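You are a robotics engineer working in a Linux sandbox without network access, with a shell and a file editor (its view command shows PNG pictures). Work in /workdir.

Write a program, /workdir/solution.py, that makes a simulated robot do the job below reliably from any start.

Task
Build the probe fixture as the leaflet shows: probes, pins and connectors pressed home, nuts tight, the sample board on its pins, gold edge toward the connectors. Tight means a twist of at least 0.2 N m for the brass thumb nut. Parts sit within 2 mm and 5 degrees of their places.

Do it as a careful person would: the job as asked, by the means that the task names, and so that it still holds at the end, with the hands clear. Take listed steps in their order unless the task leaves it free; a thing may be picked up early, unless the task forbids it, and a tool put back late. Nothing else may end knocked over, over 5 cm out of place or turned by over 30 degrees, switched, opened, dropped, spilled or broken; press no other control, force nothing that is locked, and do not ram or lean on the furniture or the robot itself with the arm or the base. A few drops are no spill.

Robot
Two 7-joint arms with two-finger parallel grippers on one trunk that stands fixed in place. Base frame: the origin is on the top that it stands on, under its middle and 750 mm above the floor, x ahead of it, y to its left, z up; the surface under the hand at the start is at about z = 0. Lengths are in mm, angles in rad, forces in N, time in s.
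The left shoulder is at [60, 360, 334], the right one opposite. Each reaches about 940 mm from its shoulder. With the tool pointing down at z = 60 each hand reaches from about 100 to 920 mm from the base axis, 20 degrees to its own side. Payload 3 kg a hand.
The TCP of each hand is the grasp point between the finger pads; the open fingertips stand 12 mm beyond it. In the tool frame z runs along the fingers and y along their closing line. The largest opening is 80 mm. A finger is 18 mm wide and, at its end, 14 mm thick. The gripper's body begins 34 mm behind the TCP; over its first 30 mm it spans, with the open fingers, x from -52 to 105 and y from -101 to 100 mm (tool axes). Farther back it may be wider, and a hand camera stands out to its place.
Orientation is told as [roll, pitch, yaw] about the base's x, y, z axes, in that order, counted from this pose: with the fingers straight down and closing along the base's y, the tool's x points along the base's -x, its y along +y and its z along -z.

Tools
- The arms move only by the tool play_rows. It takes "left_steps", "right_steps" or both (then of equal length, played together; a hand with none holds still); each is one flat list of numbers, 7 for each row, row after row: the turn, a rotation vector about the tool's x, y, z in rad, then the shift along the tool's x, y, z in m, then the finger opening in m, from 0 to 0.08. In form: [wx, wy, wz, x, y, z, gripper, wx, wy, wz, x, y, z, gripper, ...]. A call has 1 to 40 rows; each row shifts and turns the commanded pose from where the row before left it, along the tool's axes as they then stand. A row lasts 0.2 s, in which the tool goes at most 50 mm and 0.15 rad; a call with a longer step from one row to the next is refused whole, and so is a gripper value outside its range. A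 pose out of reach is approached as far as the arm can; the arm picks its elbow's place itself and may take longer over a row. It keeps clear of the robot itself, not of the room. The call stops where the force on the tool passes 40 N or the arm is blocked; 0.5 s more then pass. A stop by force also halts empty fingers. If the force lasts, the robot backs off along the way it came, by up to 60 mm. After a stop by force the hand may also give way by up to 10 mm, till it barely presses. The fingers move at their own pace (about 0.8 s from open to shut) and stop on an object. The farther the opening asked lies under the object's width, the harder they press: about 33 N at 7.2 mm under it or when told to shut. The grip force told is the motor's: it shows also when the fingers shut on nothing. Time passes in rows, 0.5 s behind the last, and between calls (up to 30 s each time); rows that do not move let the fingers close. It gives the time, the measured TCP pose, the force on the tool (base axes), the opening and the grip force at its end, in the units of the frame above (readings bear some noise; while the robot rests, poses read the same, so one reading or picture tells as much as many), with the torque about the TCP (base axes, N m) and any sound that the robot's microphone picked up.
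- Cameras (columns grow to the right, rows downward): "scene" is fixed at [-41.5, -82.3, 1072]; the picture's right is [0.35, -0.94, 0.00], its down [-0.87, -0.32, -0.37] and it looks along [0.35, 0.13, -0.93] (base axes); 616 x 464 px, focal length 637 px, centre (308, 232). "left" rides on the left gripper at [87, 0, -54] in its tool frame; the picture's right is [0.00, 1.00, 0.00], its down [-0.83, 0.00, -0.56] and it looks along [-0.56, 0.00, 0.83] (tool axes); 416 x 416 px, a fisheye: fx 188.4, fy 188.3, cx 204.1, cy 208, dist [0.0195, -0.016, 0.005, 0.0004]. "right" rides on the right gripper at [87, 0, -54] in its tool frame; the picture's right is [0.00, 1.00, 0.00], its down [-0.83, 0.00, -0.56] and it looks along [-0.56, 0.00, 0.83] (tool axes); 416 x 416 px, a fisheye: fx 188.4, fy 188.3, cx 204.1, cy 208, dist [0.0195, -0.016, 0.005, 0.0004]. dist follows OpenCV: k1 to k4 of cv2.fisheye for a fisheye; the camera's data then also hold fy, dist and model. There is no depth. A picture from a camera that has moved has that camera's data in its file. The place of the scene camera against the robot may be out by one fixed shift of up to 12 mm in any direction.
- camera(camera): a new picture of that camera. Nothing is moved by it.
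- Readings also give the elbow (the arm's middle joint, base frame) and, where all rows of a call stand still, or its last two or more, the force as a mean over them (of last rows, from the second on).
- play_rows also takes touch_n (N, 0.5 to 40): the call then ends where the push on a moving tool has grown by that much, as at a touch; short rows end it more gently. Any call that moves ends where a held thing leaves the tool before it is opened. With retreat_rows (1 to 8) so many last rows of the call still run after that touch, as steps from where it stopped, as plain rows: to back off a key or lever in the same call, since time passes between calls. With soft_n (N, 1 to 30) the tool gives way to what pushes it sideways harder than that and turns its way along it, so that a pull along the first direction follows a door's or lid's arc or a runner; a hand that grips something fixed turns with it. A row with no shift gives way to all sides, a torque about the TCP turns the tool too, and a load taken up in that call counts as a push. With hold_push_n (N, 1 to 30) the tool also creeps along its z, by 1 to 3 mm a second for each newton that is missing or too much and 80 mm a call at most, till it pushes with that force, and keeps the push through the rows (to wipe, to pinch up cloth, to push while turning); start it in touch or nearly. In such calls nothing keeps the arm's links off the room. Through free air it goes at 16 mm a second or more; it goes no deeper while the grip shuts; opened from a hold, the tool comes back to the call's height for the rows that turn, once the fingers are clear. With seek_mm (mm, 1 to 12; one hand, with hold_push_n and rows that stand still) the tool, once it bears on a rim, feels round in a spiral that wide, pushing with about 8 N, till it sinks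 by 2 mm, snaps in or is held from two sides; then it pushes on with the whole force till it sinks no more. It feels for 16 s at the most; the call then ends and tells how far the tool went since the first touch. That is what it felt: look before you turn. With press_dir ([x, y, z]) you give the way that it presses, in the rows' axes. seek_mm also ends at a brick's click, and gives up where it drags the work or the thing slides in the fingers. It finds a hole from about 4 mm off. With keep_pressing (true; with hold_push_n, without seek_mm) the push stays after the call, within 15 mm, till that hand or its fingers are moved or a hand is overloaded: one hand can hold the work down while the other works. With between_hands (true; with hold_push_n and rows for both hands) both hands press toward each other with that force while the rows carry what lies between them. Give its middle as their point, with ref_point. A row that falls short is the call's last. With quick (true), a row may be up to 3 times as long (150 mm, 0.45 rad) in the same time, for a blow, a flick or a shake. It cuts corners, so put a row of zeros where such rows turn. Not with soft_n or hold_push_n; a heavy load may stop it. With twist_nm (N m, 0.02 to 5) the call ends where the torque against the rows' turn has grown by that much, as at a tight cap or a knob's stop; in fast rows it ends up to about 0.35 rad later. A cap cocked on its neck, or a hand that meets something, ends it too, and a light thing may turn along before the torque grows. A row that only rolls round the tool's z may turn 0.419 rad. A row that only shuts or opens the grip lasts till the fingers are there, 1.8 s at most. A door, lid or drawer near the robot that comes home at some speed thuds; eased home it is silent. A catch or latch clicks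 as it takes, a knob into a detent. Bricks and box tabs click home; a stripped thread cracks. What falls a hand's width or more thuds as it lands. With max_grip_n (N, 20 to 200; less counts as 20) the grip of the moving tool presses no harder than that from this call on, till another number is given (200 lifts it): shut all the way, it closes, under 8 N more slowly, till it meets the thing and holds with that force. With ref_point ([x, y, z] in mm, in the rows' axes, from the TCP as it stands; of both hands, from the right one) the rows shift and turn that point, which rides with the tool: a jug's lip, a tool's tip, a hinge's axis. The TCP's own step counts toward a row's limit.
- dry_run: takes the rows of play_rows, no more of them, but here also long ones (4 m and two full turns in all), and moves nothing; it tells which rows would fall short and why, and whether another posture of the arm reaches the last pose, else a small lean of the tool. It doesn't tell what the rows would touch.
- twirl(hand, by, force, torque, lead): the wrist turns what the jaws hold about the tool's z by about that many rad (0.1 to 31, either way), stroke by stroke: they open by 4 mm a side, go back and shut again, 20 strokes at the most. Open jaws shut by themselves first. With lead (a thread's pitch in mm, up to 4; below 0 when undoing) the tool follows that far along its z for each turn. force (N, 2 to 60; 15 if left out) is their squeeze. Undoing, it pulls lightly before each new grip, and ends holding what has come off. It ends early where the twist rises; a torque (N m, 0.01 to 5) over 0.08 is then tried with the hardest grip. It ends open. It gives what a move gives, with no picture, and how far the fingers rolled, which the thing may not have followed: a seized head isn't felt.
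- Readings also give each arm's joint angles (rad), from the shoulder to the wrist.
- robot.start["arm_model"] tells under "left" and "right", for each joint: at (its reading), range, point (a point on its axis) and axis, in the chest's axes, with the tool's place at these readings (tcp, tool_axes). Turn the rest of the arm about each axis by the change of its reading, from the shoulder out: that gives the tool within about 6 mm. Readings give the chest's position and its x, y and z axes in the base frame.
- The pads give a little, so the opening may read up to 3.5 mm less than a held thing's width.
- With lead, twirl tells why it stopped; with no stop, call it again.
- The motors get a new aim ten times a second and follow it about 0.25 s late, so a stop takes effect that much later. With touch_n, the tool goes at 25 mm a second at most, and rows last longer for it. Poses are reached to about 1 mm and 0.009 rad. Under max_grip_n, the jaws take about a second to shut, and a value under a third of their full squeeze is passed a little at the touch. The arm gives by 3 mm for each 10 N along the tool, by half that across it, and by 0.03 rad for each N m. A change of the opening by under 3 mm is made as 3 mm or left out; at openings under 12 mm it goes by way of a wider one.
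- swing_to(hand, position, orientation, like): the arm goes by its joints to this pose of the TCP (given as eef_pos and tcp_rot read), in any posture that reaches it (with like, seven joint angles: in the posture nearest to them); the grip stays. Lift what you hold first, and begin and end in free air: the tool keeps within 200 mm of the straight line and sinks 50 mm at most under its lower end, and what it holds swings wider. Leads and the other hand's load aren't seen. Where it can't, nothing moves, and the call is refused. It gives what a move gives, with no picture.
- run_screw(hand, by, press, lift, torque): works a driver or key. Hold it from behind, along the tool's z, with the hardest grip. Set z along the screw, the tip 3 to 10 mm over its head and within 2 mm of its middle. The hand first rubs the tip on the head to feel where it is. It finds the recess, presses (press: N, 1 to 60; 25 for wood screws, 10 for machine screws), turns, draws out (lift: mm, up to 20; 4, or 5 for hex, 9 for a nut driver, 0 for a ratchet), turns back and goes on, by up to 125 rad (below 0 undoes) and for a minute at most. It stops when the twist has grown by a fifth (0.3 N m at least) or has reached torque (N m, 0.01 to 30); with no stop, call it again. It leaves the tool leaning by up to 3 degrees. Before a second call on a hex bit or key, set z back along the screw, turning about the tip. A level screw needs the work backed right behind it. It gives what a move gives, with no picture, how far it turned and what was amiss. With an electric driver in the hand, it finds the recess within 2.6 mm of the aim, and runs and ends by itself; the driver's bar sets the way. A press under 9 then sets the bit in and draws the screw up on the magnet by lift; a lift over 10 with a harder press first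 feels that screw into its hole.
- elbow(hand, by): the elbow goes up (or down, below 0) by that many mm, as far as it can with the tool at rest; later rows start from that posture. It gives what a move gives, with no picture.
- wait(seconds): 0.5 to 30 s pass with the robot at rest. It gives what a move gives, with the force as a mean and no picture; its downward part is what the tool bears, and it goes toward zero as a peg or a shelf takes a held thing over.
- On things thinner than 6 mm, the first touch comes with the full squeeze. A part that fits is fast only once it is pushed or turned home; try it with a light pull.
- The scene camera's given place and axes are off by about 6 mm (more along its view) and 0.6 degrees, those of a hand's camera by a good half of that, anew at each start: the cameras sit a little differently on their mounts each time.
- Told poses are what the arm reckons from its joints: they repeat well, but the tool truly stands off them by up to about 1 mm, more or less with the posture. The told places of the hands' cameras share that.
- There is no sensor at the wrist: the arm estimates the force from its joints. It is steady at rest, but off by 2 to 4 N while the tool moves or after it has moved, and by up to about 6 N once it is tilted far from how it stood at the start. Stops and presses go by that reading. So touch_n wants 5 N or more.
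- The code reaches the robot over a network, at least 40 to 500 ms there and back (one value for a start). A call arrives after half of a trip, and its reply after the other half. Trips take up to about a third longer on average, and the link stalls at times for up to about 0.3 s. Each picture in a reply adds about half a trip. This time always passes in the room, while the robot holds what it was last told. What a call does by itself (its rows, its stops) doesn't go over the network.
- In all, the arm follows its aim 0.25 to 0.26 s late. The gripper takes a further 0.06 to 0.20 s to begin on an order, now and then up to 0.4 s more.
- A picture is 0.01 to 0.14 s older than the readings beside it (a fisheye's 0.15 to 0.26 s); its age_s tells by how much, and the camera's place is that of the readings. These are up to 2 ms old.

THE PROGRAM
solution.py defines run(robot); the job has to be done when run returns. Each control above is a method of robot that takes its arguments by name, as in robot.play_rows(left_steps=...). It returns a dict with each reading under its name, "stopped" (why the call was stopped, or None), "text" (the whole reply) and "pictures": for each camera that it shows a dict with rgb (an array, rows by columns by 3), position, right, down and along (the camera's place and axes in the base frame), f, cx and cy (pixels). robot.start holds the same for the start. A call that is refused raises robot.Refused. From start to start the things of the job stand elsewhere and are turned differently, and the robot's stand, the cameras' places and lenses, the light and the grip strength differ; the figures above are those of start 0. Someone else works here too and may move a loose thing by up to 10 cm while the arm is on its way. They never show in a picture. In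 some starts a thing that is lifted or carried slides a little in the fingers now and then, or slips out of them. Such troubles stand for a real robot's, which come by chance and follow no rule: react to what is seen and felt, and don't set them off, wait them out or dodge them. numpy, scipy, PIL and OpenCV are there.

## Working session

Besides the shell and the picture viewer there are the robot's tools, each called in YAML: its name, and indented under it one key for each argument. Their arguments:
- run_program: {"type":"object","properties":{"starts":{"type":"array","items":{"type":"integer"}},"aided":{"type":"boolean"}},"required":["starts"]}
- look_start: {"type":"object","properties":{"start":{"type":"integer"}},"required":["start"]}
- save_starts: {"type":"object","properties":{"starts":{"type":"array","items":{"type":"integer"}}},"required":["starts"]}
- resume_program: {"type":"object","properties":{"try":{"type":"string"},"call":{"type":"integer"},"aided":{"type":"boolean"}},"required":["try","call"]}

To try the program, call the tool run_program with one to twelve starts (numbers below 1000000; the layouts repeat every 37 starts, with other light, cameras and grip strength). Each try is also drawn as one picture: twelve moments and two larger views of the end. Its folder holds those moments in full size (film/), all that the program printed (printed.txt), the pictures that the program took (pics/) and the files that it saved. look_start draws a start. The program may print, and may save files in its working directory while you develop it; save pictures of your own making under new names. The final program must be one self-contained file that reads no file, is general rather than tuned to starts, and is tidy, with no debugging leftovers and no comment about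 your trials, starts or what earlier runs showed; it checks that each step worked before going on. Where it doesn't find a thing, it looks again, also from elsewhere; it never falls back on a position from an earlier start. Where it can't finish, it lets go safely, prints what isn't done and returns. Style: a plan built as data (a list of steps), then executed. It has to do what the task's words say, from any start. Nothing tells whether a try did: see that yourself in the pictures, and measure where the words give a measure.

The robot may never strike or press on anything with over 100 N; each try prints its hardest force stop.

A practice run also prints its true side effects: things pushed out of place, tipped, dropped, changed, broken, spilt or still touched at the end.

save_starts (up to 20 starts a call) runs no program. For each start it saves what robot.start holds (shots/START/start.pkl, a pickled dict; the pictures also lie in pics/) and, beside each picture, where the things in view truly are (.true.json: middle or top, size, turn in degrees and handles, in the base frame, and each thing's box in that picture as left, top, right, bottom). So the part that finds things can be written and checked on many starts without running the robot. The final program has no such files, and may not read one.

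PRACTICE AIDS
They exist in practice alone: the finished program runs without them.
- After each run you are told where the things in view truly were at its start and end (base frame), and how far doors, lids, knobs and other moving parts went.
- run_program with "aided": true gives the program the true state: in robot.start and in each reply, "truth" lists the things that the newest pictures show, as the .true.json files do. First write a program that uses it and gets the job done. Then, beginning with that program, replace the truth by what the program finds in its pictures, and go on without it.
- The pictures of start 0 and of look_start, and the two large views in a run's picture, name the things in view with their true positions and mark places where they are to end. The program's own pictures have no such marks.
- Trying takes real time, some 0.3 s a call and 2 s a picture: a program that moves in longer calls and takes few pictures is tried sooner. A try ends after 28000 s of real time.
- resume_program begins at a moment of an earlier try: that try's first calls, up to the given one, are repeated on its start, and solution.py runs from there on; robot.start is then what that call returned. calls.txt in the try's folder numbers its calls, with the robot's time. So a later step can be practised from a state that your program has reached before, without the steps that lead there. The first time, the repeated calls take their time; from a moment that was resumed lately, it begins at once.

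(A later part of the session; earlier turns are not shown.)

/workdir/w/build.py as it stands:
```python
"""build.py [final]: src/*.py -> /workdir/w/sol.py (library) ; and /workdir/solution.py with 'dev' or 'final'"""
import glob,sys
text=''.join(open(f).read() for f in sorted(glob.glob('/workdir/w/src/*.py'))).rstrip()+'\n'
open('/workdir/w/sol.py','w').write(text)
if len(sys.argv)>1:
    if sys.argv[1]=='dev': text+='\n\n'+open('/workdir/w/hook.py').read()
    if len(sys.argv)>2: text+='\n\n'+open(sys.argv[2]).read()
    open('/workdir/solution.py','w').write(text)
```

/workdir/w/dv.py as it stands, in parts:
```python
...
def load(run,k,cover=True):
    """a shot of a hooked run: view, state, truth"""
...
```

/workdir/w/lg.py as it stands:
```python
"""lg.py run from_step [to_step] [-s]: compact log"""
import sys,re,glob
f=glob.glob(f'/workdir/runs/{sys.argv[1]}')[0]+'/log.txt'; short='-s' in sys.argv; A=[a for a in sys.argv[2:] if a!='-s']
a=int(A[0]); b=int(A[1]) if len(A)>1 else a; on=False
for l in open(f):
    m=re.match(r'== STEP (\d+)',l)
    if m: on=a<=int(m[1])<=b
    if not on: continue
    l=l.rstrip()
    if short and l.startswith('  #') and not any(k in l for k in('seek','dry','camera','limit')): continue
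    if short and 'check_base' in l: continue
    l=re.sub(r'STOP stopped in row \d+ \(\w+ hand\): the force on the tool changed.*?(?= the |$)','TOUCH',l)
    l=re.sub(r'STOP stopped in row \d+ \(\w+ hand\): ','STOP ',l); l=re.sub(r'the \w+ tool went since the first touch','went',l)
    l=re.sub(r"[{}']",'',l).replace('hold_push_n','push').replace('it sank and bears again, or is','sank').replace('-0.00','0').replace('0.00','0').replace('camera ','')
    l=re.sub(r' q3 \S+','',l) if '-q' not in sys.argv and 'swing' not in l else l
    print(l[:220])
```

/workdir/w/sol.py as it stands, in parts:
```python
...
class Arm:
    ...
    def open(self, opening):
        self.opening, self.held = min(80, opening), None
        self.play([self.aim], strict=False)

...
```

```bash
cd /workdir/w; python3 lg.py 038_start52 15 15 | head -120
```

```text
== STEP 15 the plate at (0, 20) after call 175 at 287s
WAY 3.4 plate (235.3,474.3,25.1) t16.3 y1.8 | l c1.7 g0.8 w10 t22 z23 play13 | l c0.9 g0.8 w10 t15 z83 play7
  #177 295s r 34r  (259.6,-739.9,340.6) (0,0.01,0) F (-0,1,1) Mz0.28 o24.4 g0 q7 -0.84
  #179 298s l 12r  (248.1,536.0,160.2) (-0.29,0.25,-0.04) F (-1,-1,-2) Mz0.09 o23.2 g0 q7 -0.74
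  #180 301s l 6r touch_n: 12 (248.6,537.3,93.8) (-0.29,0.25,-0.04) F (0,-0,2) Mz-0.05 o23.0 g0 q7 -0.79 TOUCH
  #181 303s l 3r  (247.9,534.9,159.2) (-0.30,0.25,-0.04) F (1,-2,-3) Mz-0.18 o23.2 g0 q7 -0.74
MISHAP the left arm doesnt reach the place in that posture
WAY 4.2 plate (235.3,474.3,25.1) t16.3 y1.8 | l c1.5 g1.6 w10 t34 z49 play13 | l c1.1 g1.6 w10 t30 z85 play7
  #183 305s l 8r  (263.9,448.6,159.4) (-0.33,0.50,-0.13) F (1,-2,-2) Mz-0.05 o23.2 g0 q7 -0.50
  #184 308s l 5r touch_n: 12 (263.6,448.4,94.4) (-0.33,0.50,-0.13) F (-0,-1,-1) Mz0.17 o23.2 g0 q7 -0.51
  #185 308s left shot 40
   grasp: plate 0.79 (235.3,475.6,25.3) t16.7 y-177.9 TRUE (235,476,24) t16 y-178
  #186 310s l 4r touch_n: 6 (253.9,444.4,79.0) (-0.33,0.50,-0.13) F (1,-1,0) Mz0.17 o23.2 g0 q7 -0.52 TOUCH
  #187 311s l 2r touch_n: 6 (253.9,444.7,78.9) (-0.33,0.50,-0.13) F (1,0,-0) Mz0.16 o23.2 g0 q7 -0.52 TOUCH
  #188 312s l 5r touch_n: 6 (253.9,444.8,78.7) (-0.33,0.50,-0.13) F (1,-2,0) Mz-0.01 o23.2 g0 q7 -0.52 TOUCH
  #189 313s l 5r touch_n: 6 (253.9,444.9,78.3) (-0.32,0.50,-0.13) F (0,-1,-1) Mz0.06 o23.2 g0 q7 -0.51 TOUCH
  #190 314s l 1r  (254.0,444.9,78.4) (-0.32,0.50,-0.13) F (0,-1,-0) Mz0.06 o23.2 g0 q7 -0.51
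  #191 315s l 3r  (263.3,449.8,94.2) (-0.33,0.50,-0.13) F (0,-2,-1) Mz-0.09 o23.2 g0 q7 -0.51
MISHAP the fingers didnt get hold of the plate
  #193 318s l 14r  (258.6,741.7,337.5) (-0.01,0,0.01) F (-0,-1,-4) Mz-0.02 o23.2 g0 q7 -0.95
DO hunt
  #195 322s l 12r  (265.3,490.3,161.4) (-0.01,0.35,0.53) F (0,0,0) Mz0.11 o79.6 g0 q7 -0.03
  #196 323s l 2r touch_n: 12 (265.2,489.7,147.2) (-0.01,0.35,0.53) F (1,0,-0) Mz0.07 o79.6 g0 q7 -0.03
  #197 323s left shot 41
  #199 325s l 6r  (258.8,486.1,202.8) (-0.01,0.35,0.53) F (0,-2,-3) Mz0.06 o79.6 g0 q7 -0.03
  #200 325s left shot 42
NOTE plate 0.71 (235.9,474.9,25.1) t16.0 y1.9 TRUE (235,476,24) t16 y-178
WAY 12.7 plate (235.9,474.9,25.1) t16.0 y1.9 | l c11.4 g0.8 w10 t21 z23 play13 | l c0.6 g0.8 w10 t15 z83 play7
  #202 330s l 10r  (247.8,535.6,160.3) (-0.29,0.24,-0.04) F (-0,-2,-2) Mz0.02 o23.2 g0 q7 -0.72
  #203 333s l 6r touch_n: 12 (248.7,536.1,93.4) (-0.29,0.24,-0.04) F (6,-3,-0) Mz-0.18 o23.0 g0 q7 -0.78 TOUCH
  #204 335s l 3r  (246.9,535.4,159.1) (-0.29,0.24,-0.04) F (-1,-1,-1) Mz-0.15 o23.2 g0 q7 -0.72
MISHAP the left arm doesnt reach the place in that posture
WAY 13.4 plate (235.9,474.9,25.1) t16.0 y1.9 | l c9.4 g2.4 w10 t47 z49 play13 | l c1.6 g2.4 w10 t45 z85 play7
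  #206 338s l 10r  (274.5,445.9,159.5) (-0.39,0.74,-0.24) F (0,-0,-2) Mz-0.05 o23.2 g0 q7 -0.42
  #207 341s l 5r touch_n: 12 (274.7,446.5,86.7) (-0.39,0.74,-0.24) F (0,-2,1) Mz-0.12 o23.2 g0 q7 -0.41
  #208 341s left shot 43
   grasp: plate 0.80 (235.5,475.3,25.5) t16.3 y-177.8 TRUE (235,476,24) t16 y-178
  #209 342s l 4r touch_n: 6 (273.7,446.4,86.2) (-0.38,0.74,-0.24) F (-0,-3,2) Mz-0.14 o23.2 g0 q7 -0.41 TOUCH
  #210 343s l 3r touch_n: 6 (273.8,446.2,85.7) (-0.38,0.74,-0.23) F (0,-3,2) Mz-0.16 o23.2 g0 q7 -0.41 TOUCH
  #211 344s l 1r  (273.9,446.2,86.1) (-0.38,0.74,-0.24) F (-0,-3,2) Mz-0.11 o23.2 g0 q7 -0.41
  #212 345s l 2r  (274.7,446.9,87.1) (-0.39,0.74,-0.24) F (-0,-3,-0) Mz-0.19 o23.2 g0 q7 -0.41
MISHAP the fingers didnt get hold of the plate
DO hunt
  #214 348s l 14r  (265.3,491.5,159.6) (-0.01,0.36,0.53) F (1,-1,-1) Mz-0.09 o80.0 g0 q7 0.01
  #215 350s l 2r touch_n: 12 (265.7,491.6,145.4) (-0.01,0.36,0.53) F (2,-0,-0) Mz-0.04 o80.0 g0 q7 0
  #216 350s left shot 44
  #218 352s l 6r  (259.1,488.0,201.8) (-0.01,0.36,0.53) F (2,-0,-1) Mz-0.09 o80.0 g0 q7 0.01
  #219 352s left shot 45
NOTE plate 0.72 (235.8,474.9,25.2) t16.4 y1.9 TRUE (235,476,24) t16 y-178
WAY 14.7 plate (235.8,474.9,25.2) t16.4 y1.9 | l c4.8 g8.6 w43 t46 z49 play13 | l c1.3 g8.6 w43 t30 z85 play7
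  #221 359s l 25r  (235.4,475.5,159.9) (0,-0.82,-1.53) F (2,-1,-0) Mz-0.15 o55.9 g0 q7 -2.47
  #222 363s l 5r touch_n: 12 (235.5,474.6,87.0) (0,-0.82,-1.53) F (2,-1,0) Mz-0.20 o55.9 g0 q7 -2.79
  #223 363s left shot 46
   grasp: plate 0.54 (234.5,476.7,25.1) t16.5 y-178.6 TRUE (235,476,24) t16 y-178
  #224 365s l 4r touch_n: 6 (234.2,460.4,72.0) (-0.01,-0.82,-1.53) F (1,-1,-0) Mz0.05 o55.9 g0 q7 -2.74
  #225 367s l 5r touch_n: 6 (235.2,435.6,49.6) (-0.01,-0.82,-1.53) F (3,-2,-2) Mz-0.21 o55.9 g0 q7 -2.67
  #226 368s l 1r  (235.0,435.7,49.6) (-0.01,-0.82,-1.53) F (3,-2,-2) Mz-0.21 o43.7 g24 q7 -2.67
  #227 370s l 6r  (259.0,452.0,79.7) (-0.01,-0.82,-1.53) F (3,-5,-6) Mz-0.13 o43.7 g23 q7 -2.68
  #228 372s l 4r  (260.5,452.6,233.6) (-0.01,-0.82,-1.53) F (1,-1,-4) Mz-0.07 o43.7 g23 q7 -2.21
  #229 374s l swing_to hand: left, position: [259.940427014789, 452.37204091045487, 233.07567879265008], orientation: [05900406205160524, -0.8107763287681738, -1.5413242839769903], like: [-0.43278639794861196, -0.756, -0
  #231 377s l 11r  (352.0,292.0,202.5) (0.12,-0.50,-2.25) F (-1,1,-1) Mz0.02 o51.8 g0 q7 -2.56  heard: thud
DROP plate (352.0,292.0,202.5)
  #232 378s l 1r  (351.1,292.5,202.4) (0.12,-0.50,-2.24) F (-0,1,-2) Mz0.02 o0.0 g18 q7 -2.56
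MISHAP the plate slipped out of the fingers
  #234 384s l 25r  (259.6,741.3,336.9) (0,-0.01,0) F (3,0,-2) Mz0.04 o0.0 g18 q7 -1.04
DO hunt
  #236 388s l 16r  (413.8,328.1,148.5) (-0.01,0.35,0) F (-0,-0,-1) Mz0.14 o80.0 g0 q7 0.02
  #237 388s left shot 47
  #239 393s l 19r  (380.1,340.0,149.8) (0,0,-1.57) F (0,1,-1) Mz0.07 o80.0 g0 q7 -1.66
  #240 393s left shot 48
NOTE plate 0.67 (379.0,382.3,32.3) t12.2 y-28.5 TRUE (379,383,32) t12 y152
WAY 0.9 plate (379.0,382.3,32.3) t12.2 y-28.5 | l c0.9 g0.0 w10 t12 z33 play13 | l c0.0 g0.0 w10 t0 z81 play7
  #242 398s l 15r  (412.0,427.2,160.1) (-0.17,0.12,-0.50) F (-0,0,-3) Mz-0.02 o23.0 g0 q7 -0.80
  #243 402s l 5r touch_n: 12 (411.8,427.1,87.2) (-0.17,0.12,-0.50) F (0,-3,-2) Mz-0.04 o23.0 g0 q7 -0.73
  #244 402s left shot 49
   grasp: plate 0.71 (379.2,382.3,33.6) t12.6 y-28.5 TRUE (379,383,32) t12 y152
  #245 403s l 4r touch_n: 6 (407.9,425.0,66.7) (-0.18,0.12,-0.50) F (1,-2,-3) Mz0.05 o23.0 g0 q7 -0.72
  #246 405s l 5r touch_n: 6 (402.0,422.3,34.1) (-0.18,0.12,-0.50) F (2,-1,-1) Mz0.11 o23.0 g0 q7 -0.65
  #247 406s l 1r  (402.1,422.4,34.1) (-0.18,0.12,-0.50) F (2,-0,-1) Mz0.11 o9.9 g23 q7 -0.65
  #248 408s l 4r  (401.7,422.4,64.4) (-0.18,0.12,-0.50) F (2,-0,-6) Mz-0.01 o9.9 g22 q7 -0.71
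  #250 412s l 17r  (248.8,115.2,161.7) (0.01,-0.01,-1.57) F (-0,1,-3) Mz-0.01 o9.9 g23 q7 -1.08
  #251 412s left shot 50
HOLD (203.8,116.2,152.8) t0.4 y-90.0 TRUE (204,116,151) t1 y90 tcp in part (1.0,45.1,17.6) lean (0.0,-0.4) best 0.65
   check_base: base 0.57 (314.1,114.9,39.6) t0.0 y-90.2 TRUE (315,115,40) t0 y-90
  #252 414s l 4r  (379.4,114.1,161.3) (0.01,-0.01,-1.58) F (1,0,-5) Mz-0.01 o9.9 g23 q7 -1.08
  #253 416s l 3r  (379.0,113.3,121.9) (0.01,-0.01,-1.58) F (0,-0,-5) Mz0.16 o9.9 g23 q7 -0.91
  #254 416s left shot 51
HOLD (334.0,114.4,113.0) t0.4 y-90.4 TRUE (334,115,111) t1 y90 tcp in part (0.9,45.0,17.6) lean (0.0,-0.5) best 0.67
  #255 418s l 3r  (378.8,113.5,114.8) (0.01,-0.01,-1.58) F (1,-1,-5) Mz0.10 o9.9 g23 q7 -0.87
  #256 420s l 10r touch_n: 6 (379.5,113.5,83.5) (0,-0.01,-1.58) F (0,1,-6) Mz0.14 o9.9 g23 q7 -0.67 TOUCH
  #257 422s l 1r  (379.5,113.5,83.5) (0,-0.01,-1.58) F (-0,1,-3) Mz0.20 o17.7 g0 q7 -0.67
  #258 423s l 4r  (379.3,113.6,133.1) (0,-0.01,-1.58) F (1,1,-3) Mz-0.03 o17.7 g0 q7 -0.97
  #259 423s left shot 52
   check_base: base 0.54 (314.5,115.2,39.9) t0.0 y-89.9 TRUE (315,115,40) t0 y-90
   as_seen: plate 0.66 (334.1,114.8,74.8) t0.3 y-90.4 TRUE (335,115,73) t0 y90
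   as_seen: plate 0.66 (334.1,114.8,74.9) t0.2 y-90.3 TRUE (335,115,73) t0 y90
   as_seen: plate 0.65 (334.1,114.9,75.1) t0.1 y-90.3 TRUE (335,115,73) t0 y90
```

```bash
cd /workdir/w; python3 lg.py 038_start42 20 20 | cut -c1-190 | sed -n 34,200p
```

```text
  #282 488s l 1r  (216.9,71.9,161.1) (0,0.26,-1.88) F (-2,-1,-1) Mz-0.03 o0.0 g33 q7 -0.76
MISHAP the board slipped out of the fingers
  #284 494s l 28r  (257.8,740.6,338.7) (0,0.01,0) F (-3,-2,0) Mz0 o0.0 g33 q7 -0.96
DO hunt
  #286 501s l 28r  (207.0,73.7,151.6) (0,0.01,-0.52) F (-3,-2,0) Mz0.09 o79.6 g0 q7 0.16
  #287 501s left shot 58
  #288 502s l 1r  (207.7,73.9,175.1) (0,0.01,-0.52) F (-2,-3,-1) Mz-0.07 o79.6 g0 q7 0.15
  #289 504s l swing_to hand: left, position: [206.758429516871, 73.91552602124158, 175.6], orientation: [0.0, 0.0, -0.5235987755982994], like: [1.0966762164381454, -0.518, 0.0, 2.923, 0.611,
  #291 508s l 17r  (222.0,78.1,150.2) (0,0,-2.10) F (-1,-1,1) Mz0.14 o79.6 g0 q7 -1.06
  #292 508s left shot 59
NOTE board 0.64 (261.8,16.5,25.0) t151.3 y133.9 TRUE (262,17,26) t152 y134
WAY 12.2 board (261.8,16.5,25.0) t151.3 y133.9 | l c0.3 g3.6 w56 t1 z55 play13 | r c0.4 g1.5 w27 t0 z99 play7 HANDOVER
  #294 530s l 17r  (284.5,-6.6,109.7) (-0.01,0.02,-0.81) F (-1,-2,1) Mz0.12 o69.4 g0 q7 0.23
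  #295 530s left shot 60
   grasp: board 0.71 (261.2,16.5,26.0) t151.4 y134.3 TRUE (262,17,26) t152 y134
  #296 532s l 4r touch_n: 6 (283.9,-6.4,89.1) (-0.01,0.02,-0.80) F (-1,-2,1) Mz0.09 o69.4 g0 q7 0.26
  #297 534s l 5r touch_n: 6 (283.5,-6.1,55.9) (-0.01,0.02,-0.80) F (-1,-2,2) Mz0.15 o69.4 g0 q7 0.29
  #298 536s l 1r  (283.5,-6.1,55.9) (-0.01,0.02,-0.80) F (-1,-2,2) Mz0.16 o55.1 g43 q7 0.29
  #299 537s l 4r  (283.3,-5.9,85.8) (-0.01,0.02,-0.80) F (0,-2,-1) Mz-0.08 o55.1 g42 q7 0.26
DO hand_over
  #301 542s l 21r  (350.4,0.0,260.5) (0,-1.31,-1.57) F (-0,-1,-1) Mz0.05 o55.1 g43 q7 -2.61
  #302 542s left shot 61
HOLD (350.4,-21.7,223.1) t75.5 y-89.2 TRUE (351,-22,223) t76 y-88 tcp in part (-41.7,0.2,-2.5) lean (-2.5,-150.7) best 0.79
  #303 544s r 1r  (260.8,-740.5,339.1) (0,0,0.01) F (0,-3,1) Mz0.17 o23.9 g0 q7 -0.84
  #304 546s r swing_to hand: right, position: [260.24117162122667, -740.1274477474844, 339.63464429460146], orientation: [0.0, 0.0, 0.0], like: [-1.0858624046190444, -0.463, -0.0, 2.423, -0.
  #306 554s r 37r  (346.1,-80.8,238.2) (-1.32,0,-3.13) F (-0,-1,1) Mz0.06 o23.9 g0 q7 -3.65
  #307 554s right shot 62
   <lambda>: board 0.51 (350.3,-22.2,222.9) t75.1 y-87.4 TRUE (351,-22,222) t76 y-88
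   <lambda>: board 0.16 (350.6,-21.9,223.0) t74.9 y92.8 TRUE (351,-22,222) t76 y-88
  #308 555s r 1r  (346.4,-81.0,238.3) (-1.32,0,-3.13) F (-1,-1,2) Mz-0.09 o36.9 g0 q7 -3.65
  #309 556s r swing_to hand: right, position: [346.7175974348667, -81.15256673808148, 238.3729509036269], orientation: [-1.3184099936101825, 021412466434196364, -3.13590860832553], like: [0.
  #311 558s r 6r  (346.5,-82.1,238.3) (-1.32,0.01,3.14) F (0,-2,-0) Mz0.13 o36.9 g0 q7 -3.49
  #312 558s right shot 63
  #313 560s r 4r touch_n: 6 (345.7,-60.5,232.6) (-1.32,0.01,3.14) F (0,-0,-1) Mz0.12 o36.9 g0 q7 -3.50
  #314 562s r 5r touch_n: 6 (346.3,-28.5,224.5) (-1.32,0.01,3.14) F (-2,-0,-0) Mz-0.10 o36.9 g0 q7 -3.50
  #315 564s r 1r  (346.3,-28.5,224.4) (-1.32,0.01,3.14) F (-2,-1,-0) Mz-0.12 o27.3 g43 q7 -3.50
  #316 564s l 1r  (350.0,-0.2,260.5) (0,-1.31,-1.58) F (-0,0,3) Mz0.05 o62.1 g0 q7 -2.61
  #317 566s l 6r  (349.9,67.5,278.0) (0.01,-1.31,-1.58) F (0,1,2) Mz-0.02 o62.1 g0 q7 -2.52
  #319 572s l 26r  (261.1,740.5,340.0) (0,0,0) F (-1,-2,0) Mz0.06 o62.1 g0 q7 -0.88
  #320 573s r 1r  (346.3,-28.5,224.4) (-1.32,0.01,3.14) F (-1,-1,-1) Mz-0.08 o27.3 g43 q7 -3.50
  #321 574s r swing_to hand: right, position: [346.4263981456956, -28.24918919283359, 224.44046305227846], orientation: [-1.3110617906603643, 0.013363201658501911, -3.138742737640496], like:
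  #322 574s dry right hand would fall short: row 8, 9, 10, 11 (row 8: joint 1 at its end (1 is at the shoulder); short by 3.0 mm and 0.035 rad; another posture of the arm reaches the last po
MISHAP the right arm doesnt reach the place in that posture
  #323 575s r 1r  (346.3,-28.5,224.4) (-1.32,0.01,3.14) F (-1,-1,-1) Mz-0.07 o27.3 g43 q7 -3.50
  #324 576s r swing_to hand: right, position: [346.4263981456956, -28.24918919283359, 224.44046305227846], orientation: [-1.3110617906603643, 0.013363201658501911, -3.138742737640496], like:
  #325 576s dry right hand would fall short: row 8, 9, 10, 11 (row 8: joint 1 at its end (1 is at the shoulder); short by 3.0 mm and 0.035 rad; another posture of the arm reaches the last po
MISHAP the right arm doesnt reach the place in that posture
  #326 577s r 1r  (346.2,-27.8,227.7) (-1.31,0.01,-3.14) F (0,-0,-2) Mz0.01 o27.3 g43 q7 -3.25
  #327 578s r swing_to hand: right, position: [346.4263981456956, -28.24918919283359, 228.10000000000002], orientation: [-1.3110617906603643, 0.013363201658501911, -3.138742737640496], like:
  #328 578s dry right hand would fall short: row 6, 7, 8, 9, 10, 11 (row 6: joint 1 at its end (1 is at the shoulder); short by 30.0 mm and 0.244 rad; another posture of the arm reaches the 
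MISHAP the right arm doesnt reach the place in that posture
  #330 586s r 37r  (260.2,-740.3,340.1) (0,0,0) F (4,-2,-2) Mz0.04 o27.3 g43 q7 -1.09
DO set_down
  #332 593s r 30r  (426.5,90.2,65.6) (0,0,2.09) F (2,-1,-2) Mz0.11 o27.3 g43 q7 -0.73
  #333 598s r 19r touch_n: 6 (426.4,90.7,15.6) (0,0,2.09) F (1,-1,-1) Mz0.05 o27.3 g43 q7 -0.69 STOP the force on the tool change
  #334 599s r 1r  (426.5,90.7,15.5) (0,0,2.09) F (1,-1,-1) Mz0 o34.3 g0 q7 -0.69
  #335 601s r 4r  (426.9,90.6,65.5) (0,0,2.09) F (1,-3,-1) Mz-0.09 o34.3 g0 q7 -0.74
MISHAP the board didnt go home
DO hunt
  #336 602s r 3r  (426.7,90.6,165.5) (0,0,2.09) F (0,-2,-1) Mz0.09 o79.8 g0 q7 -0.86
  #337 604s r swing_to hand: right, position: [426.4, 90.7, 164.92000000000002], orientation: [020000000000000018, 01000000000000112, 2.093], like: [0.8879619877488185, 0.483, 0.0, 2.077, -0
  #339 606s r 10r  (254.8,163.6,149.6) (0,0.01,2.09) F (2,-3,-1) Mz0.03 o79.8 g0 q7 -0.71
  #340 606s right shot 64
  #342 610s r 13r  (260.7,173.1,149.6) (0,0,-3.14) F (1,-3,-0) Mz0.11 o79.8 g0 q7 -1.69
  #343 610s right shot 65
NOTE base 0.61 (250.0,173.4,39.6) t0.0 y162.4 TRUE (250,174,40) t0 y162
DO hunt
  #344 613s cpu2 r 1r  (261.0,172.6,161.2) (0,0,-3.14) F (3,-1,-2) Mz0.03 o79.8 g0 q7 -1.70
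  #345 615s r swing_to hand: right, position: [260.84682257360464, 173.00841940056463, 161.2], orientation: [0.0, 0.0, 3.141592653589793], like: [1.2102070957867128, 0.375, 0.0, 2.135, -0.33
  #347 617s r 10r  (440.1,87.2,150.3) (0,-0.01,-3.14) F (2,-1,-0) Mz0.10 o79.8 g0 q7 -2.27
  #348 617s right shot 66
  #350 622s r 17r  (428.5,76.2,150.0) (0,0,1.57) F (1,-2,-1) Mz0.14 o79.8 g0 q7 -0.78
  #351 622s right shot 67
NOTE board 0.58 (428.3,87.3,8.0) t0.0 y-150.2 TRUE (429,87,9) t0 y-150
WAY 1.2 board (428.3,87.3,8.0) t0.0 y-150.2 | r c1.0 g0.0 w28 t0 z14 play13 | r c0.2 g0.0 w28 t0 z99 play7
  #353 628s r 23r  (430.0,83.4,69.3) (0,0,-2.62) F (2,-2,-2) Mz0.22 o40.8 g0 q7 -2.72
  #354 628s right shot 68
   grasp: board 0.66 (428.5,87.2,8.8) t0.1 y-150.0 TRUE (429,87,9) t0 y-150
  #355 630s r 4r touch_n: 6 (430.3,83.4,48.2) (0,0,-2.62) F (2,-0,1) Mz0.11 o40.8 g0 q7 -2.72
  #356 632s r 5r touch_n: 6 (430.4,83.8,15.6) (0,0,-2.62) F (2,-1,-2) Mz-0.01 o40.8 g0 q7 -2.72
  #357 633s r 1r  (430.4,83.8,15.6) (-0.01,0,-2.62) F (2,0,-2) Mz0.02 o27.3 g43 q7 -2.73
  #358 635s r 4r  (430.0,83.5,44.9) (-0.01,-0.01,-2.62) F (2,-3,-1) Mz0.09 o27.3 g43 q7 -2.73
  #360 637s r 9r  (241.0,35.5,160.7) (0,0,2.97) F (2,-3,-1) Mz0.09 o35.1 g0 q7 -1.83
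DROP board (241.0,35.5,160.7)
  #361 638s r 1r  (241.3,35.7,160.8) (0,0,2.97) F (2,-3,-1) Mz0.01 o0.0 g31 q7 -1.84
MISHAP the board slipped out of the fingers
DO hunt
  #363 642s r 7r  (252.9,39.4,149.8) (0,0,-3.14) F (1,-2,-2) Mz0.12 o80.1 g0 q7 -2.02
  #364 642s right shot 69
  #366 646s r 17r  (242.4,28.3,150.2) (0,-0.01,1.58) F (2,-3,-1) Mz0.10 o80.1 g0 q7 -0.46
  #367 646s right shot 70
  #369 654s r 9r  (337.8,30.6,149.2) (0.01,0,2.10) F (2,-3,-1) Mz0.01 o80.1 g0 q7 -1.13
  #370 654s right shot 71
  #372 658s r 17r  (232.0,124.9,150.1) (0,0,0.53) F (1,-2,-1) Mz0.06 o80.1 g0 q7 0.72
  #373 658s right shot 72
  #375 661s r 9r  (146.6,29.9,150.0) (0,0,1.05) F (2,-3,-0) Mz0.09 o80.1 g0 q7 0.27
  #376 661s right shot 73
  #378 664s r 8r  (237.1,-59.7,149.7) (0,0,1.05) F (1,-3,-1) Mz-0.01 o80.1 g0 q7 -0.03
  #379 664s right shot 74
  #381 692s r 13r  (465.7,30.9,149.1) (0,0,2.10) F (1,-2,-0) Mz0.11 o80.1 g0 q7 -1.38
  #382 692s right shot 75
  #384 695s r 11r  (360.5,224.7,150.7) (0,0,2.62) F (1,-1,-2) Mz0.09 o80.1 g0 q7 -1.51
  #385 695s right shot 76
  #387 703s r 27r  (166.4,229.9,146.1) (0,0.35,0.01) F (2,-3,-1) Mz-0.21 o80.1 g0 q7 1.24
  #388 703s right shot 77
  #390 706s r 11r  (159.1,56.3,146.2) (0.01,0.35,0.53) F (1,-1,-0) Mz-0.05 o80.1 g0 q7 0.59
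  #391 706s right shot 78
  #392 707s r 1r  (159.3,56.2,167.3) (0.01,0.35,0.53) F (2,-0,-2) Mz0.10 o80.1 g0 q7 0.56
  #393 709s r swing_to hand: right, position: [159.69178858426017, 56.73328609454459, 166.84], orientation: [0.0, 0.3500000000000001, 0.5235987755982988], like: [1.3357057438182838, 0.068, 0
  #395 712s r 11r  (148.8,-121.5,159.7) (0,0.35,1.05) F (2,-2,-1) Mz-0.04 o80.1 g0 q7 0.04
  #396 713s r 2r touch_n: 12 (149.0,-121.4,146.0) (0,0.35,1.05) F (2,-1,-0) Mz0.08 o80.1 g0 q7 0.04
  #397 713s right shot 79
  #399 717s r 12r  (351.4,-162.2,150.1) (0,0,1.57) F (4,-2,-2) Mz0.03 o80.1 g0 q7 -0.90
  #400 717s right shot 80
  #402 751s r 18r  (404.9,-510.0,159.6) (0,0.20,0) F (2,-1,-2) Mz0.12 o80.1 g0 q7 -0.23
  #403 751s right shot 81
  #405 754s r 9r  (314.8,-400.6,159.0) (0,0.20,0) F (3,-2,-2) Mz0.02 o80.1 g0 q7 0.08
  #406 754s right shot 82
  #408 756s r 9r  (404.6,-290.0,160.3) (0,0.20,0) F (1,-1,-1) Mz-0.05 o80.1 g0 q7 0.20
  #409 756s right shot 83
  #411 759s r 9r  (314.7,-180.7,159.6) (0,0.20,0) F (2,-2,-2) Mz-0.01 o80.1 g0 q7 0.47
  #412 759s right shot 84
  #414 762s r 9r  (404.7,-69.9,160.5) (0,0.20,0) F (3,-2,-2) Mz0.14 o80.1 g0 q7 0.53
  #415 762s right shot 85
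  #417 765s r 9r  (314.5,39.7,160.2) (0,0.20,0) F (2,-2,-1) Mz0.13 o80.1 g0 q7 0.79
  #418 765s right shot 86
  #420 767s r 9r  (404.7,150.2,160.3) (0,0.20,0) F (1,-2,-0) Mz-0.07 o80.1 g0 q7 0.83
  #421 767s right shot 87
  #423 775s r 32r  (259.4,-740.4,340.2) (0,0,0) F (3,-2,-0) Mz-0.07 o80.1 g0 q7 -0.60
  #425 778s l 12r  (405.9,589.4,159.9) (0,0.20,0) F (-1,-1,-0) Mz0.12 o80.1 g0 q7 -0.44
  #426 778s left shot 88
  #428 781s l 9r  (316.2,479.3,160.8) (0,0.20,0) F (-1,-1,0) Mz-0.04 o80.1 g0 q7 -0.24
  #429 781s left shot 89
  #431 784s l 9r  (405.3,369.6,160.1) (0,0.20,0) F (0,-1,-0) Mz-0.04 o80.1 g0 q7 -0.02
  #432 784s left shot 90
  #434 787s l 9r  (315.9,260.1,160.7) (0,0.20,0) F (-2,-2,1) Mz-0.01 o80.1 g0 q7 0.20
  #435 787s left shot 91
  #437 789s l 9r  (405.3,149.7,160.7) (0,0.20,0) F (-1,-1,0) Mz0.04 o80.1 g0 q7 0.39
  #438 789s left shot 92
  #440 823s l 14r  (236.9,49.0,151.0) (0,0,-1.05) F (-2,-2,1) Mz0.21 o80.1 g0 q7 -0.15
  #441 823s left shot 93
  #443 856s l 9r  (285.3,20.7,152.0) (0,0,-1.57) F (-1,-2,0) Mz0.14 o80.1 g0 q7 -0.63
  #444 856s left shot 94
  #446 889s l 13r  (173.8,14.8,150.4) (0,0,-0.53) F (-2,-1,0) Mz0.20 o80.1 g0 q7 0.52
  #447 889s left shot 95
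  #448 897s cpu7 l 1r  (173.6,15.4,164.7) (0,0,-0.53) F (-1,-1,1) Mz-0.12 o80.1 g0 q7 0.50
  #449 899s l swing_to hand: left, position: [173.56032309874962, 15.450000000000006, 164.02], orientation: [0.0, 0.0, -0.5235987755982994], like: [1.252242866506772, -0.278, 0.0, 2.829, 0.3
  #451 901s l 9r  (279.4,119.6,150.6) (0,0,-1.04) F (-0,-3,1) Mz0.25 o80.1 g0 q7 -0.14
  #452 901s left shot 96
  #454 934s l 8r  (196.5,87.9,202.6) (0,0.35,-1.05) F (-1,-3,1) Mz-0.16 o80.1 g0 q7 0.05
  #455 934s left shot 97
  #457 970s l 27r  (294.2,-96.0,150.0) (0,0,2.62) F (-0,-1,2) Mz0.12 o80.1 g0 q7 -2.60
  #458 970s left shot 98
  #460 989s l 8r  (192.4,-95.8,149.7) (0,0,2.62) F (-2,-0,-1) Mz0.16 o80.1 g0 q7 -2.38
  #461 989s left shot 99
  #463 1004s l 13r  (397.1,15.1,149.5) (0,0,-2.62) F (-2,-1,2) Mz0.18 o80.1 g0 q7 -1.86
  #464 1004s left shot 100
DO look_closer
  #466 1036s l 7r  (370.6,39.2,207.1) (0,0,-2.62) F (-3,-3,-1) Mz-0.05 o80.1 g0 q7 -1.79
  #467 1036s left shot 101
  #469 1039s l 9r  (375.7,19.9,207.4) (0,0,3.14) F (-3,0,0) Mz0.05 o80.1 g0 q7 -2.31
  #470 1039s left shot 102
  #472 1072s l 9r  (419.8,128.1,199.7) (0,0,-2.62) F (-0,-2,1) Mz-0.05 o80.1 g0 q7 -1.97
  #473 1072s left shot 103
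CAPPED wall
```

```bash
cd /workdir/w; cat t50.py | head -50; python3 build.py; for r in 038_start39 038_start43 038_start45 038_start53; do OMP_NUM_THREADS=1 timeout 300 python3 t50.py $r; done > /tmp/reg.txt 2>&1 &
```

```text
"""t50.py run: replay the small-part survey offline"""
from dv import *
import resource,time,types,re,os
run=sys.argv[1]; log=open(f'/workdir/runs/{run}/log.txt').read().split('== STEP')[1]
# shots before the first small note
head=log.split('NOTE red probe')[0] if 'NOTE red probe' in log else log
n=max(int(k) for k in re.findall(r'shot (\d+)',head))+1
S=[load(run,k) for k in range(n)]; last=pickle.load(open(f'/workdir/runs/{run}/shots/{n-1}.pkl','rb'))
views=[]
for k in range(n):
    s=pickle.load(open(f'/workdir/runs/{run}/shots/{k}.pkl','rb')); d=last['state']['arms'][s['side']=='left']; tool=Pose(*s['pose'])
    v=View(s['pic'],tool@Pose(*d['mount']),d['white']); v.cover(hand(s['gap'],s['gap']),tool,grow=0.5); views.append(v)
T={}
for s in S:
    for t in s.truth or []: T[(t['name'],tuple(t['centre']))]=t
b=Bench.__new__(Bench); b.things=[t for t in S[-1].things if t.kind.name in LARGE]; b.arms=Job(types.SimpleNamespace(Refused=KeyError,start=pickle.load(open('/workdir/shots/0/start.pkl','rb')))).arms
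b.bulky=find_bulky(views[:11],(90,620,-700,800))
def show(t,tag):
    c=t.pose((t.shape.cloud.min(0)+t.shape.cloud.max(0))/2); U=[u for u in T.values() if NAMES.get(u['name'],u['name'])==t.kind.name]
    u=min(U,key=lambda u:length(c-u['centre'])) if U else None; off=length(c-u['centre']) if u else -1
    if tag or off>3 or t.score<0.36 or '-v' in sys.argv: print('  ',tag,t.kind.name,'%.2f'%t.score,descr(t.shape,t.pose),'off %.0f'%off,u and (u['tilt'],u['yaw']))
b.look_closer=lambda t,v:show(t,'CLOSER')
t0=time.process_time(); tray=b.known('tray')[0]
b.missed=[]; b.locate([k for k in KINDS.values() if k.name not in LARGE],views,np.clip(around(tray.middle,260),(70,70,-700,-700),(540,540,700,700)),[5])
for t in b.things:
    if t.kind.name not in LARGE: show(t,'')
for u in T.values():
    nm=NAMES.get(u['name'],u['name'])
    if nm in KINDS and nm not in LARGE and not any(length(t.middle-u['centre'])<12 for t in b.known(nm)): print('   MISSED',u['name'],u['centre'],u['tilt'],u['yaw'])
print(run,n,'views cpu %.0f'%(time.process_time()-t0),'mem',resource.getrusage(resource.RUSAGE_SELF).ru_maxrss//1024,'missing',{k.name:b.missing(k) for k in KINDS.values() if b.missing(k)})
```

```bash
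cd /workdir/w; cat t101.py; cat dv.py | head -60; python3 - <<'E'
import pickle
s=pickle.load(open('/workdir/runs/038_start42/shots/71.pkl','rb'))
for t in (s.get('truth') or []):
    if 'board' in t['name'] or 'tray' in t['name'] or 'probe' in t['name']: print(t['name'],t['centre'],t.get('tilt'),t.get('yaw'))
from PIL import Image
import numpy as np
ims=[pickle.load(open(f'/workdir/runs/038_start42/shots/{k}.pkl','rb'))['pic']['rgb'] for k in (69,71,74,86)]
Image.fromarray(np.vstack([np.hstack(ims[:2]),np.hstack(ims[2:])])).resize((1248,1248)).save('m.png')
E
```

```text
from t95 import *
for run in sys.argv[1:]:
    V=rviews(run,range(11)); j=job(); T={}
    for i in range(11):
        for u in load(run,i,False).truth or []: T[NAMES.get(u['name'],u['name'])]=u
    j.look_closer=lambda t,v:print('   closer',t.kind.name,'%.2f'%t.score,descr(t.shape,t.pose))
    t0=time.process_time(); j.locate([KINDS[n] for n in LARGE],V,TABLE,[17])
    print(run,'%.0fs'%(time.process_time()-t0),[(t.kind.name,'%.2f'%t.score,round(length(t.pose((t.shape.cloud.min(0)+t.shape.cloud.max(0))/2)-T[t.kind.name]['centre'])) if t.kind.name in T else '') for t in j.things],flush=True)
import sys,glob,pickle; sys.path.insert(0,'/workdir/w')
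from sol import *
import sol
def shots(run): return pickle.load(open(glob.glob(f'/workdir/runs/{run}')[0]+'/shots.pkl','rb'))
def toolpose(read,h):
    r=read[h+'_tcp_rot']; return Pose(tool_axes(r[2],r[1],r[0]),read[h+'_eef_pos'])
RUNS=[f'013_start{i}' for i in (1,2,3,6,8,9,12,17,20,24,26,28)]
def overlay(view,items,centre=None,size=60,scale=6,others=(),label=''):
    """upright crop with the traced edges"""
    if centre is None: c=np.array([208,208.]); size=208
    else: c=np.round(view.project(np.array(centre,float)))
    M=np.array([[-scale,0,(c[0]+size)*scale],[0,-scale,(c[1]+size)*scale]],float)
    im=cv2.warpAffine(np.uint8(view.rgb[:,:,::-1]),M,(int(2*size*scale),int(2*size*scale)),flags=cv2.INTER_CUBIC)
    for k,(sh,po) in enumerate(items):
        _,px,n,_=trace(view,sh,po,others)
        for p,nn in zip(px,n):
            t=np.array([-nn[1],nn[0]])*2.0/scale
            a=M@[*(p-t),1]; b=M@[*(p+t),1]
            cv2.line(im,tuple(int(v*8) for v in a),tuple(int(v*8) for v in b),(255,0,255),1,cv2.LINE_AA,3)
    cv2.putText(im,label,(3,14),0,0.5,(0,255,255),1)
    return im
def montage(ims,cols,out='/workdir/w/m.png'):
    h=max(i.shape[0] for i in ims); w=max(i.shape[1] for i in ims)
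    M=np.zeros(((len(ims)+cols-1)//cols*h,cols*w,3),np.uint8)
    for k,i in enumerate(ims):
        r,c=divmod(k,cols); M[r*h:r*h+i.shape[0],c*w:c*w+i.shape[1]]=i
    cv2.imwrite(out,M)

def hand_shape(o):
    f=[block(20,14,-8,12,None,0,s*(o/2+7)) for s in(-1,1)]+[block(20,18,-20,-8,None,0,s*(o/2+14)) for s in(-1,1)]+[block(20,26,-34,-20,None,0,s*(o/2+17)) for s in(-1,1)]
    return Shape(block(44,204,-110,-34),*f,step=50)
NOM=Pose(Rotation.from_matrix(np.array([[0,1,0],[-.8271,0,-.562],[-.562,0,.8271]]).T).as_matrix(),[86.55,0,-53.35])
def mount(e): return NOM.turned(np.array(e[:3]),NOM.p)+np.array(e[3:6])
def pts_of(view,shape,pose):
    P,D,F=shape.outline(pose.inverse()(view.eye.p)[None]); return pose(P[0]),D[0]@pose.R.T,F[0]
def ba(build,x0,sig,windows=(5,4,3,2,1.5,1,1,1),verbose=False,eps=None):
    """build(x)-> list of (view,shape,pose,others); views' eye set by build (copy)"""
    x=np.array(x0,float); sig=np.array(sig,float)
    for w in windows:
        items=build(x); C=[]
        for v,sh,po,oth in items:
            P,D,F=pts_of(v,sh,po); px=v.project(P); al=v.project(P+D)-px
            k=F&unhidden(v,P,[Thing(sh,po),*oth])&(length(al)>.25*188/length(P-v.eye.p))
            n=unit(al[k])[:,::-1]*[-1,1]
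            if k.sum()==0: C.append((k,px[k],n,np.zeros(0),np.zeros(0))); continue
            o,c=edge_offsets(v,px[k],n,w); C.append((k,px[k],n,o,c/(1+(o/(.6*w))**2)/w**2*4))
        J=[]
        for i in range(len(x)):
            d=np.zeros(len(x)); h=min(sig[i]*.3,.2); d[i]=h; col=[]
            if h==0: J.append(np.zeros(sum(len(c[3]) for c in C))); continue
            for (v,sh,po,_),(k,px,n,o,c) in zip(build(x+d),C):
                P=pts_of(v,sh,po)[0]
                col.append(((v.project(P[k])-px)*n).sum(-1)/h*sig[i] if len(P)==len(k) else np.zeros(k.sum()))
            J.append(np.concatenate(col))
        J=np.array(J).T; o=np.concatenate([c[3] for c in C]); W=np.concatenate([c[4] for c in C])
        H=J.T@(J*W[:,None])+np.eye(len(x))
        x=x+sig*np.linalg.solve(H,J.T@(W*o)-(x-x0)/np.where(sig>0,sig,1))
        if verbose: print(w,len(o),np.sqrt((W*o*o).sum()/W.sum()).round(3),np.round(x,3))
    return x,np.sqrt((W*o*o).sum()/W.sum()),np.sqrt(np.diag(np.linalg.inv(H)))*sig
import copy
green sample board [337.0, 13.0, 26.0] 100 169.0
red probe [238.0, -100.0, 32.0] 0 -95.0
blue probe [204.0, -22.0, 5.0] 100 -113.0
red probe [284.0, -104.0, 32.0] 0 -95.0
blue probe [242.0, -50.0, 32.0] 0 -95.0
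blue probe [288.0, -54.0, 32.0] 0 -95.0
red probe [292.0, -5.0, 32.0] 0 -79.0
```

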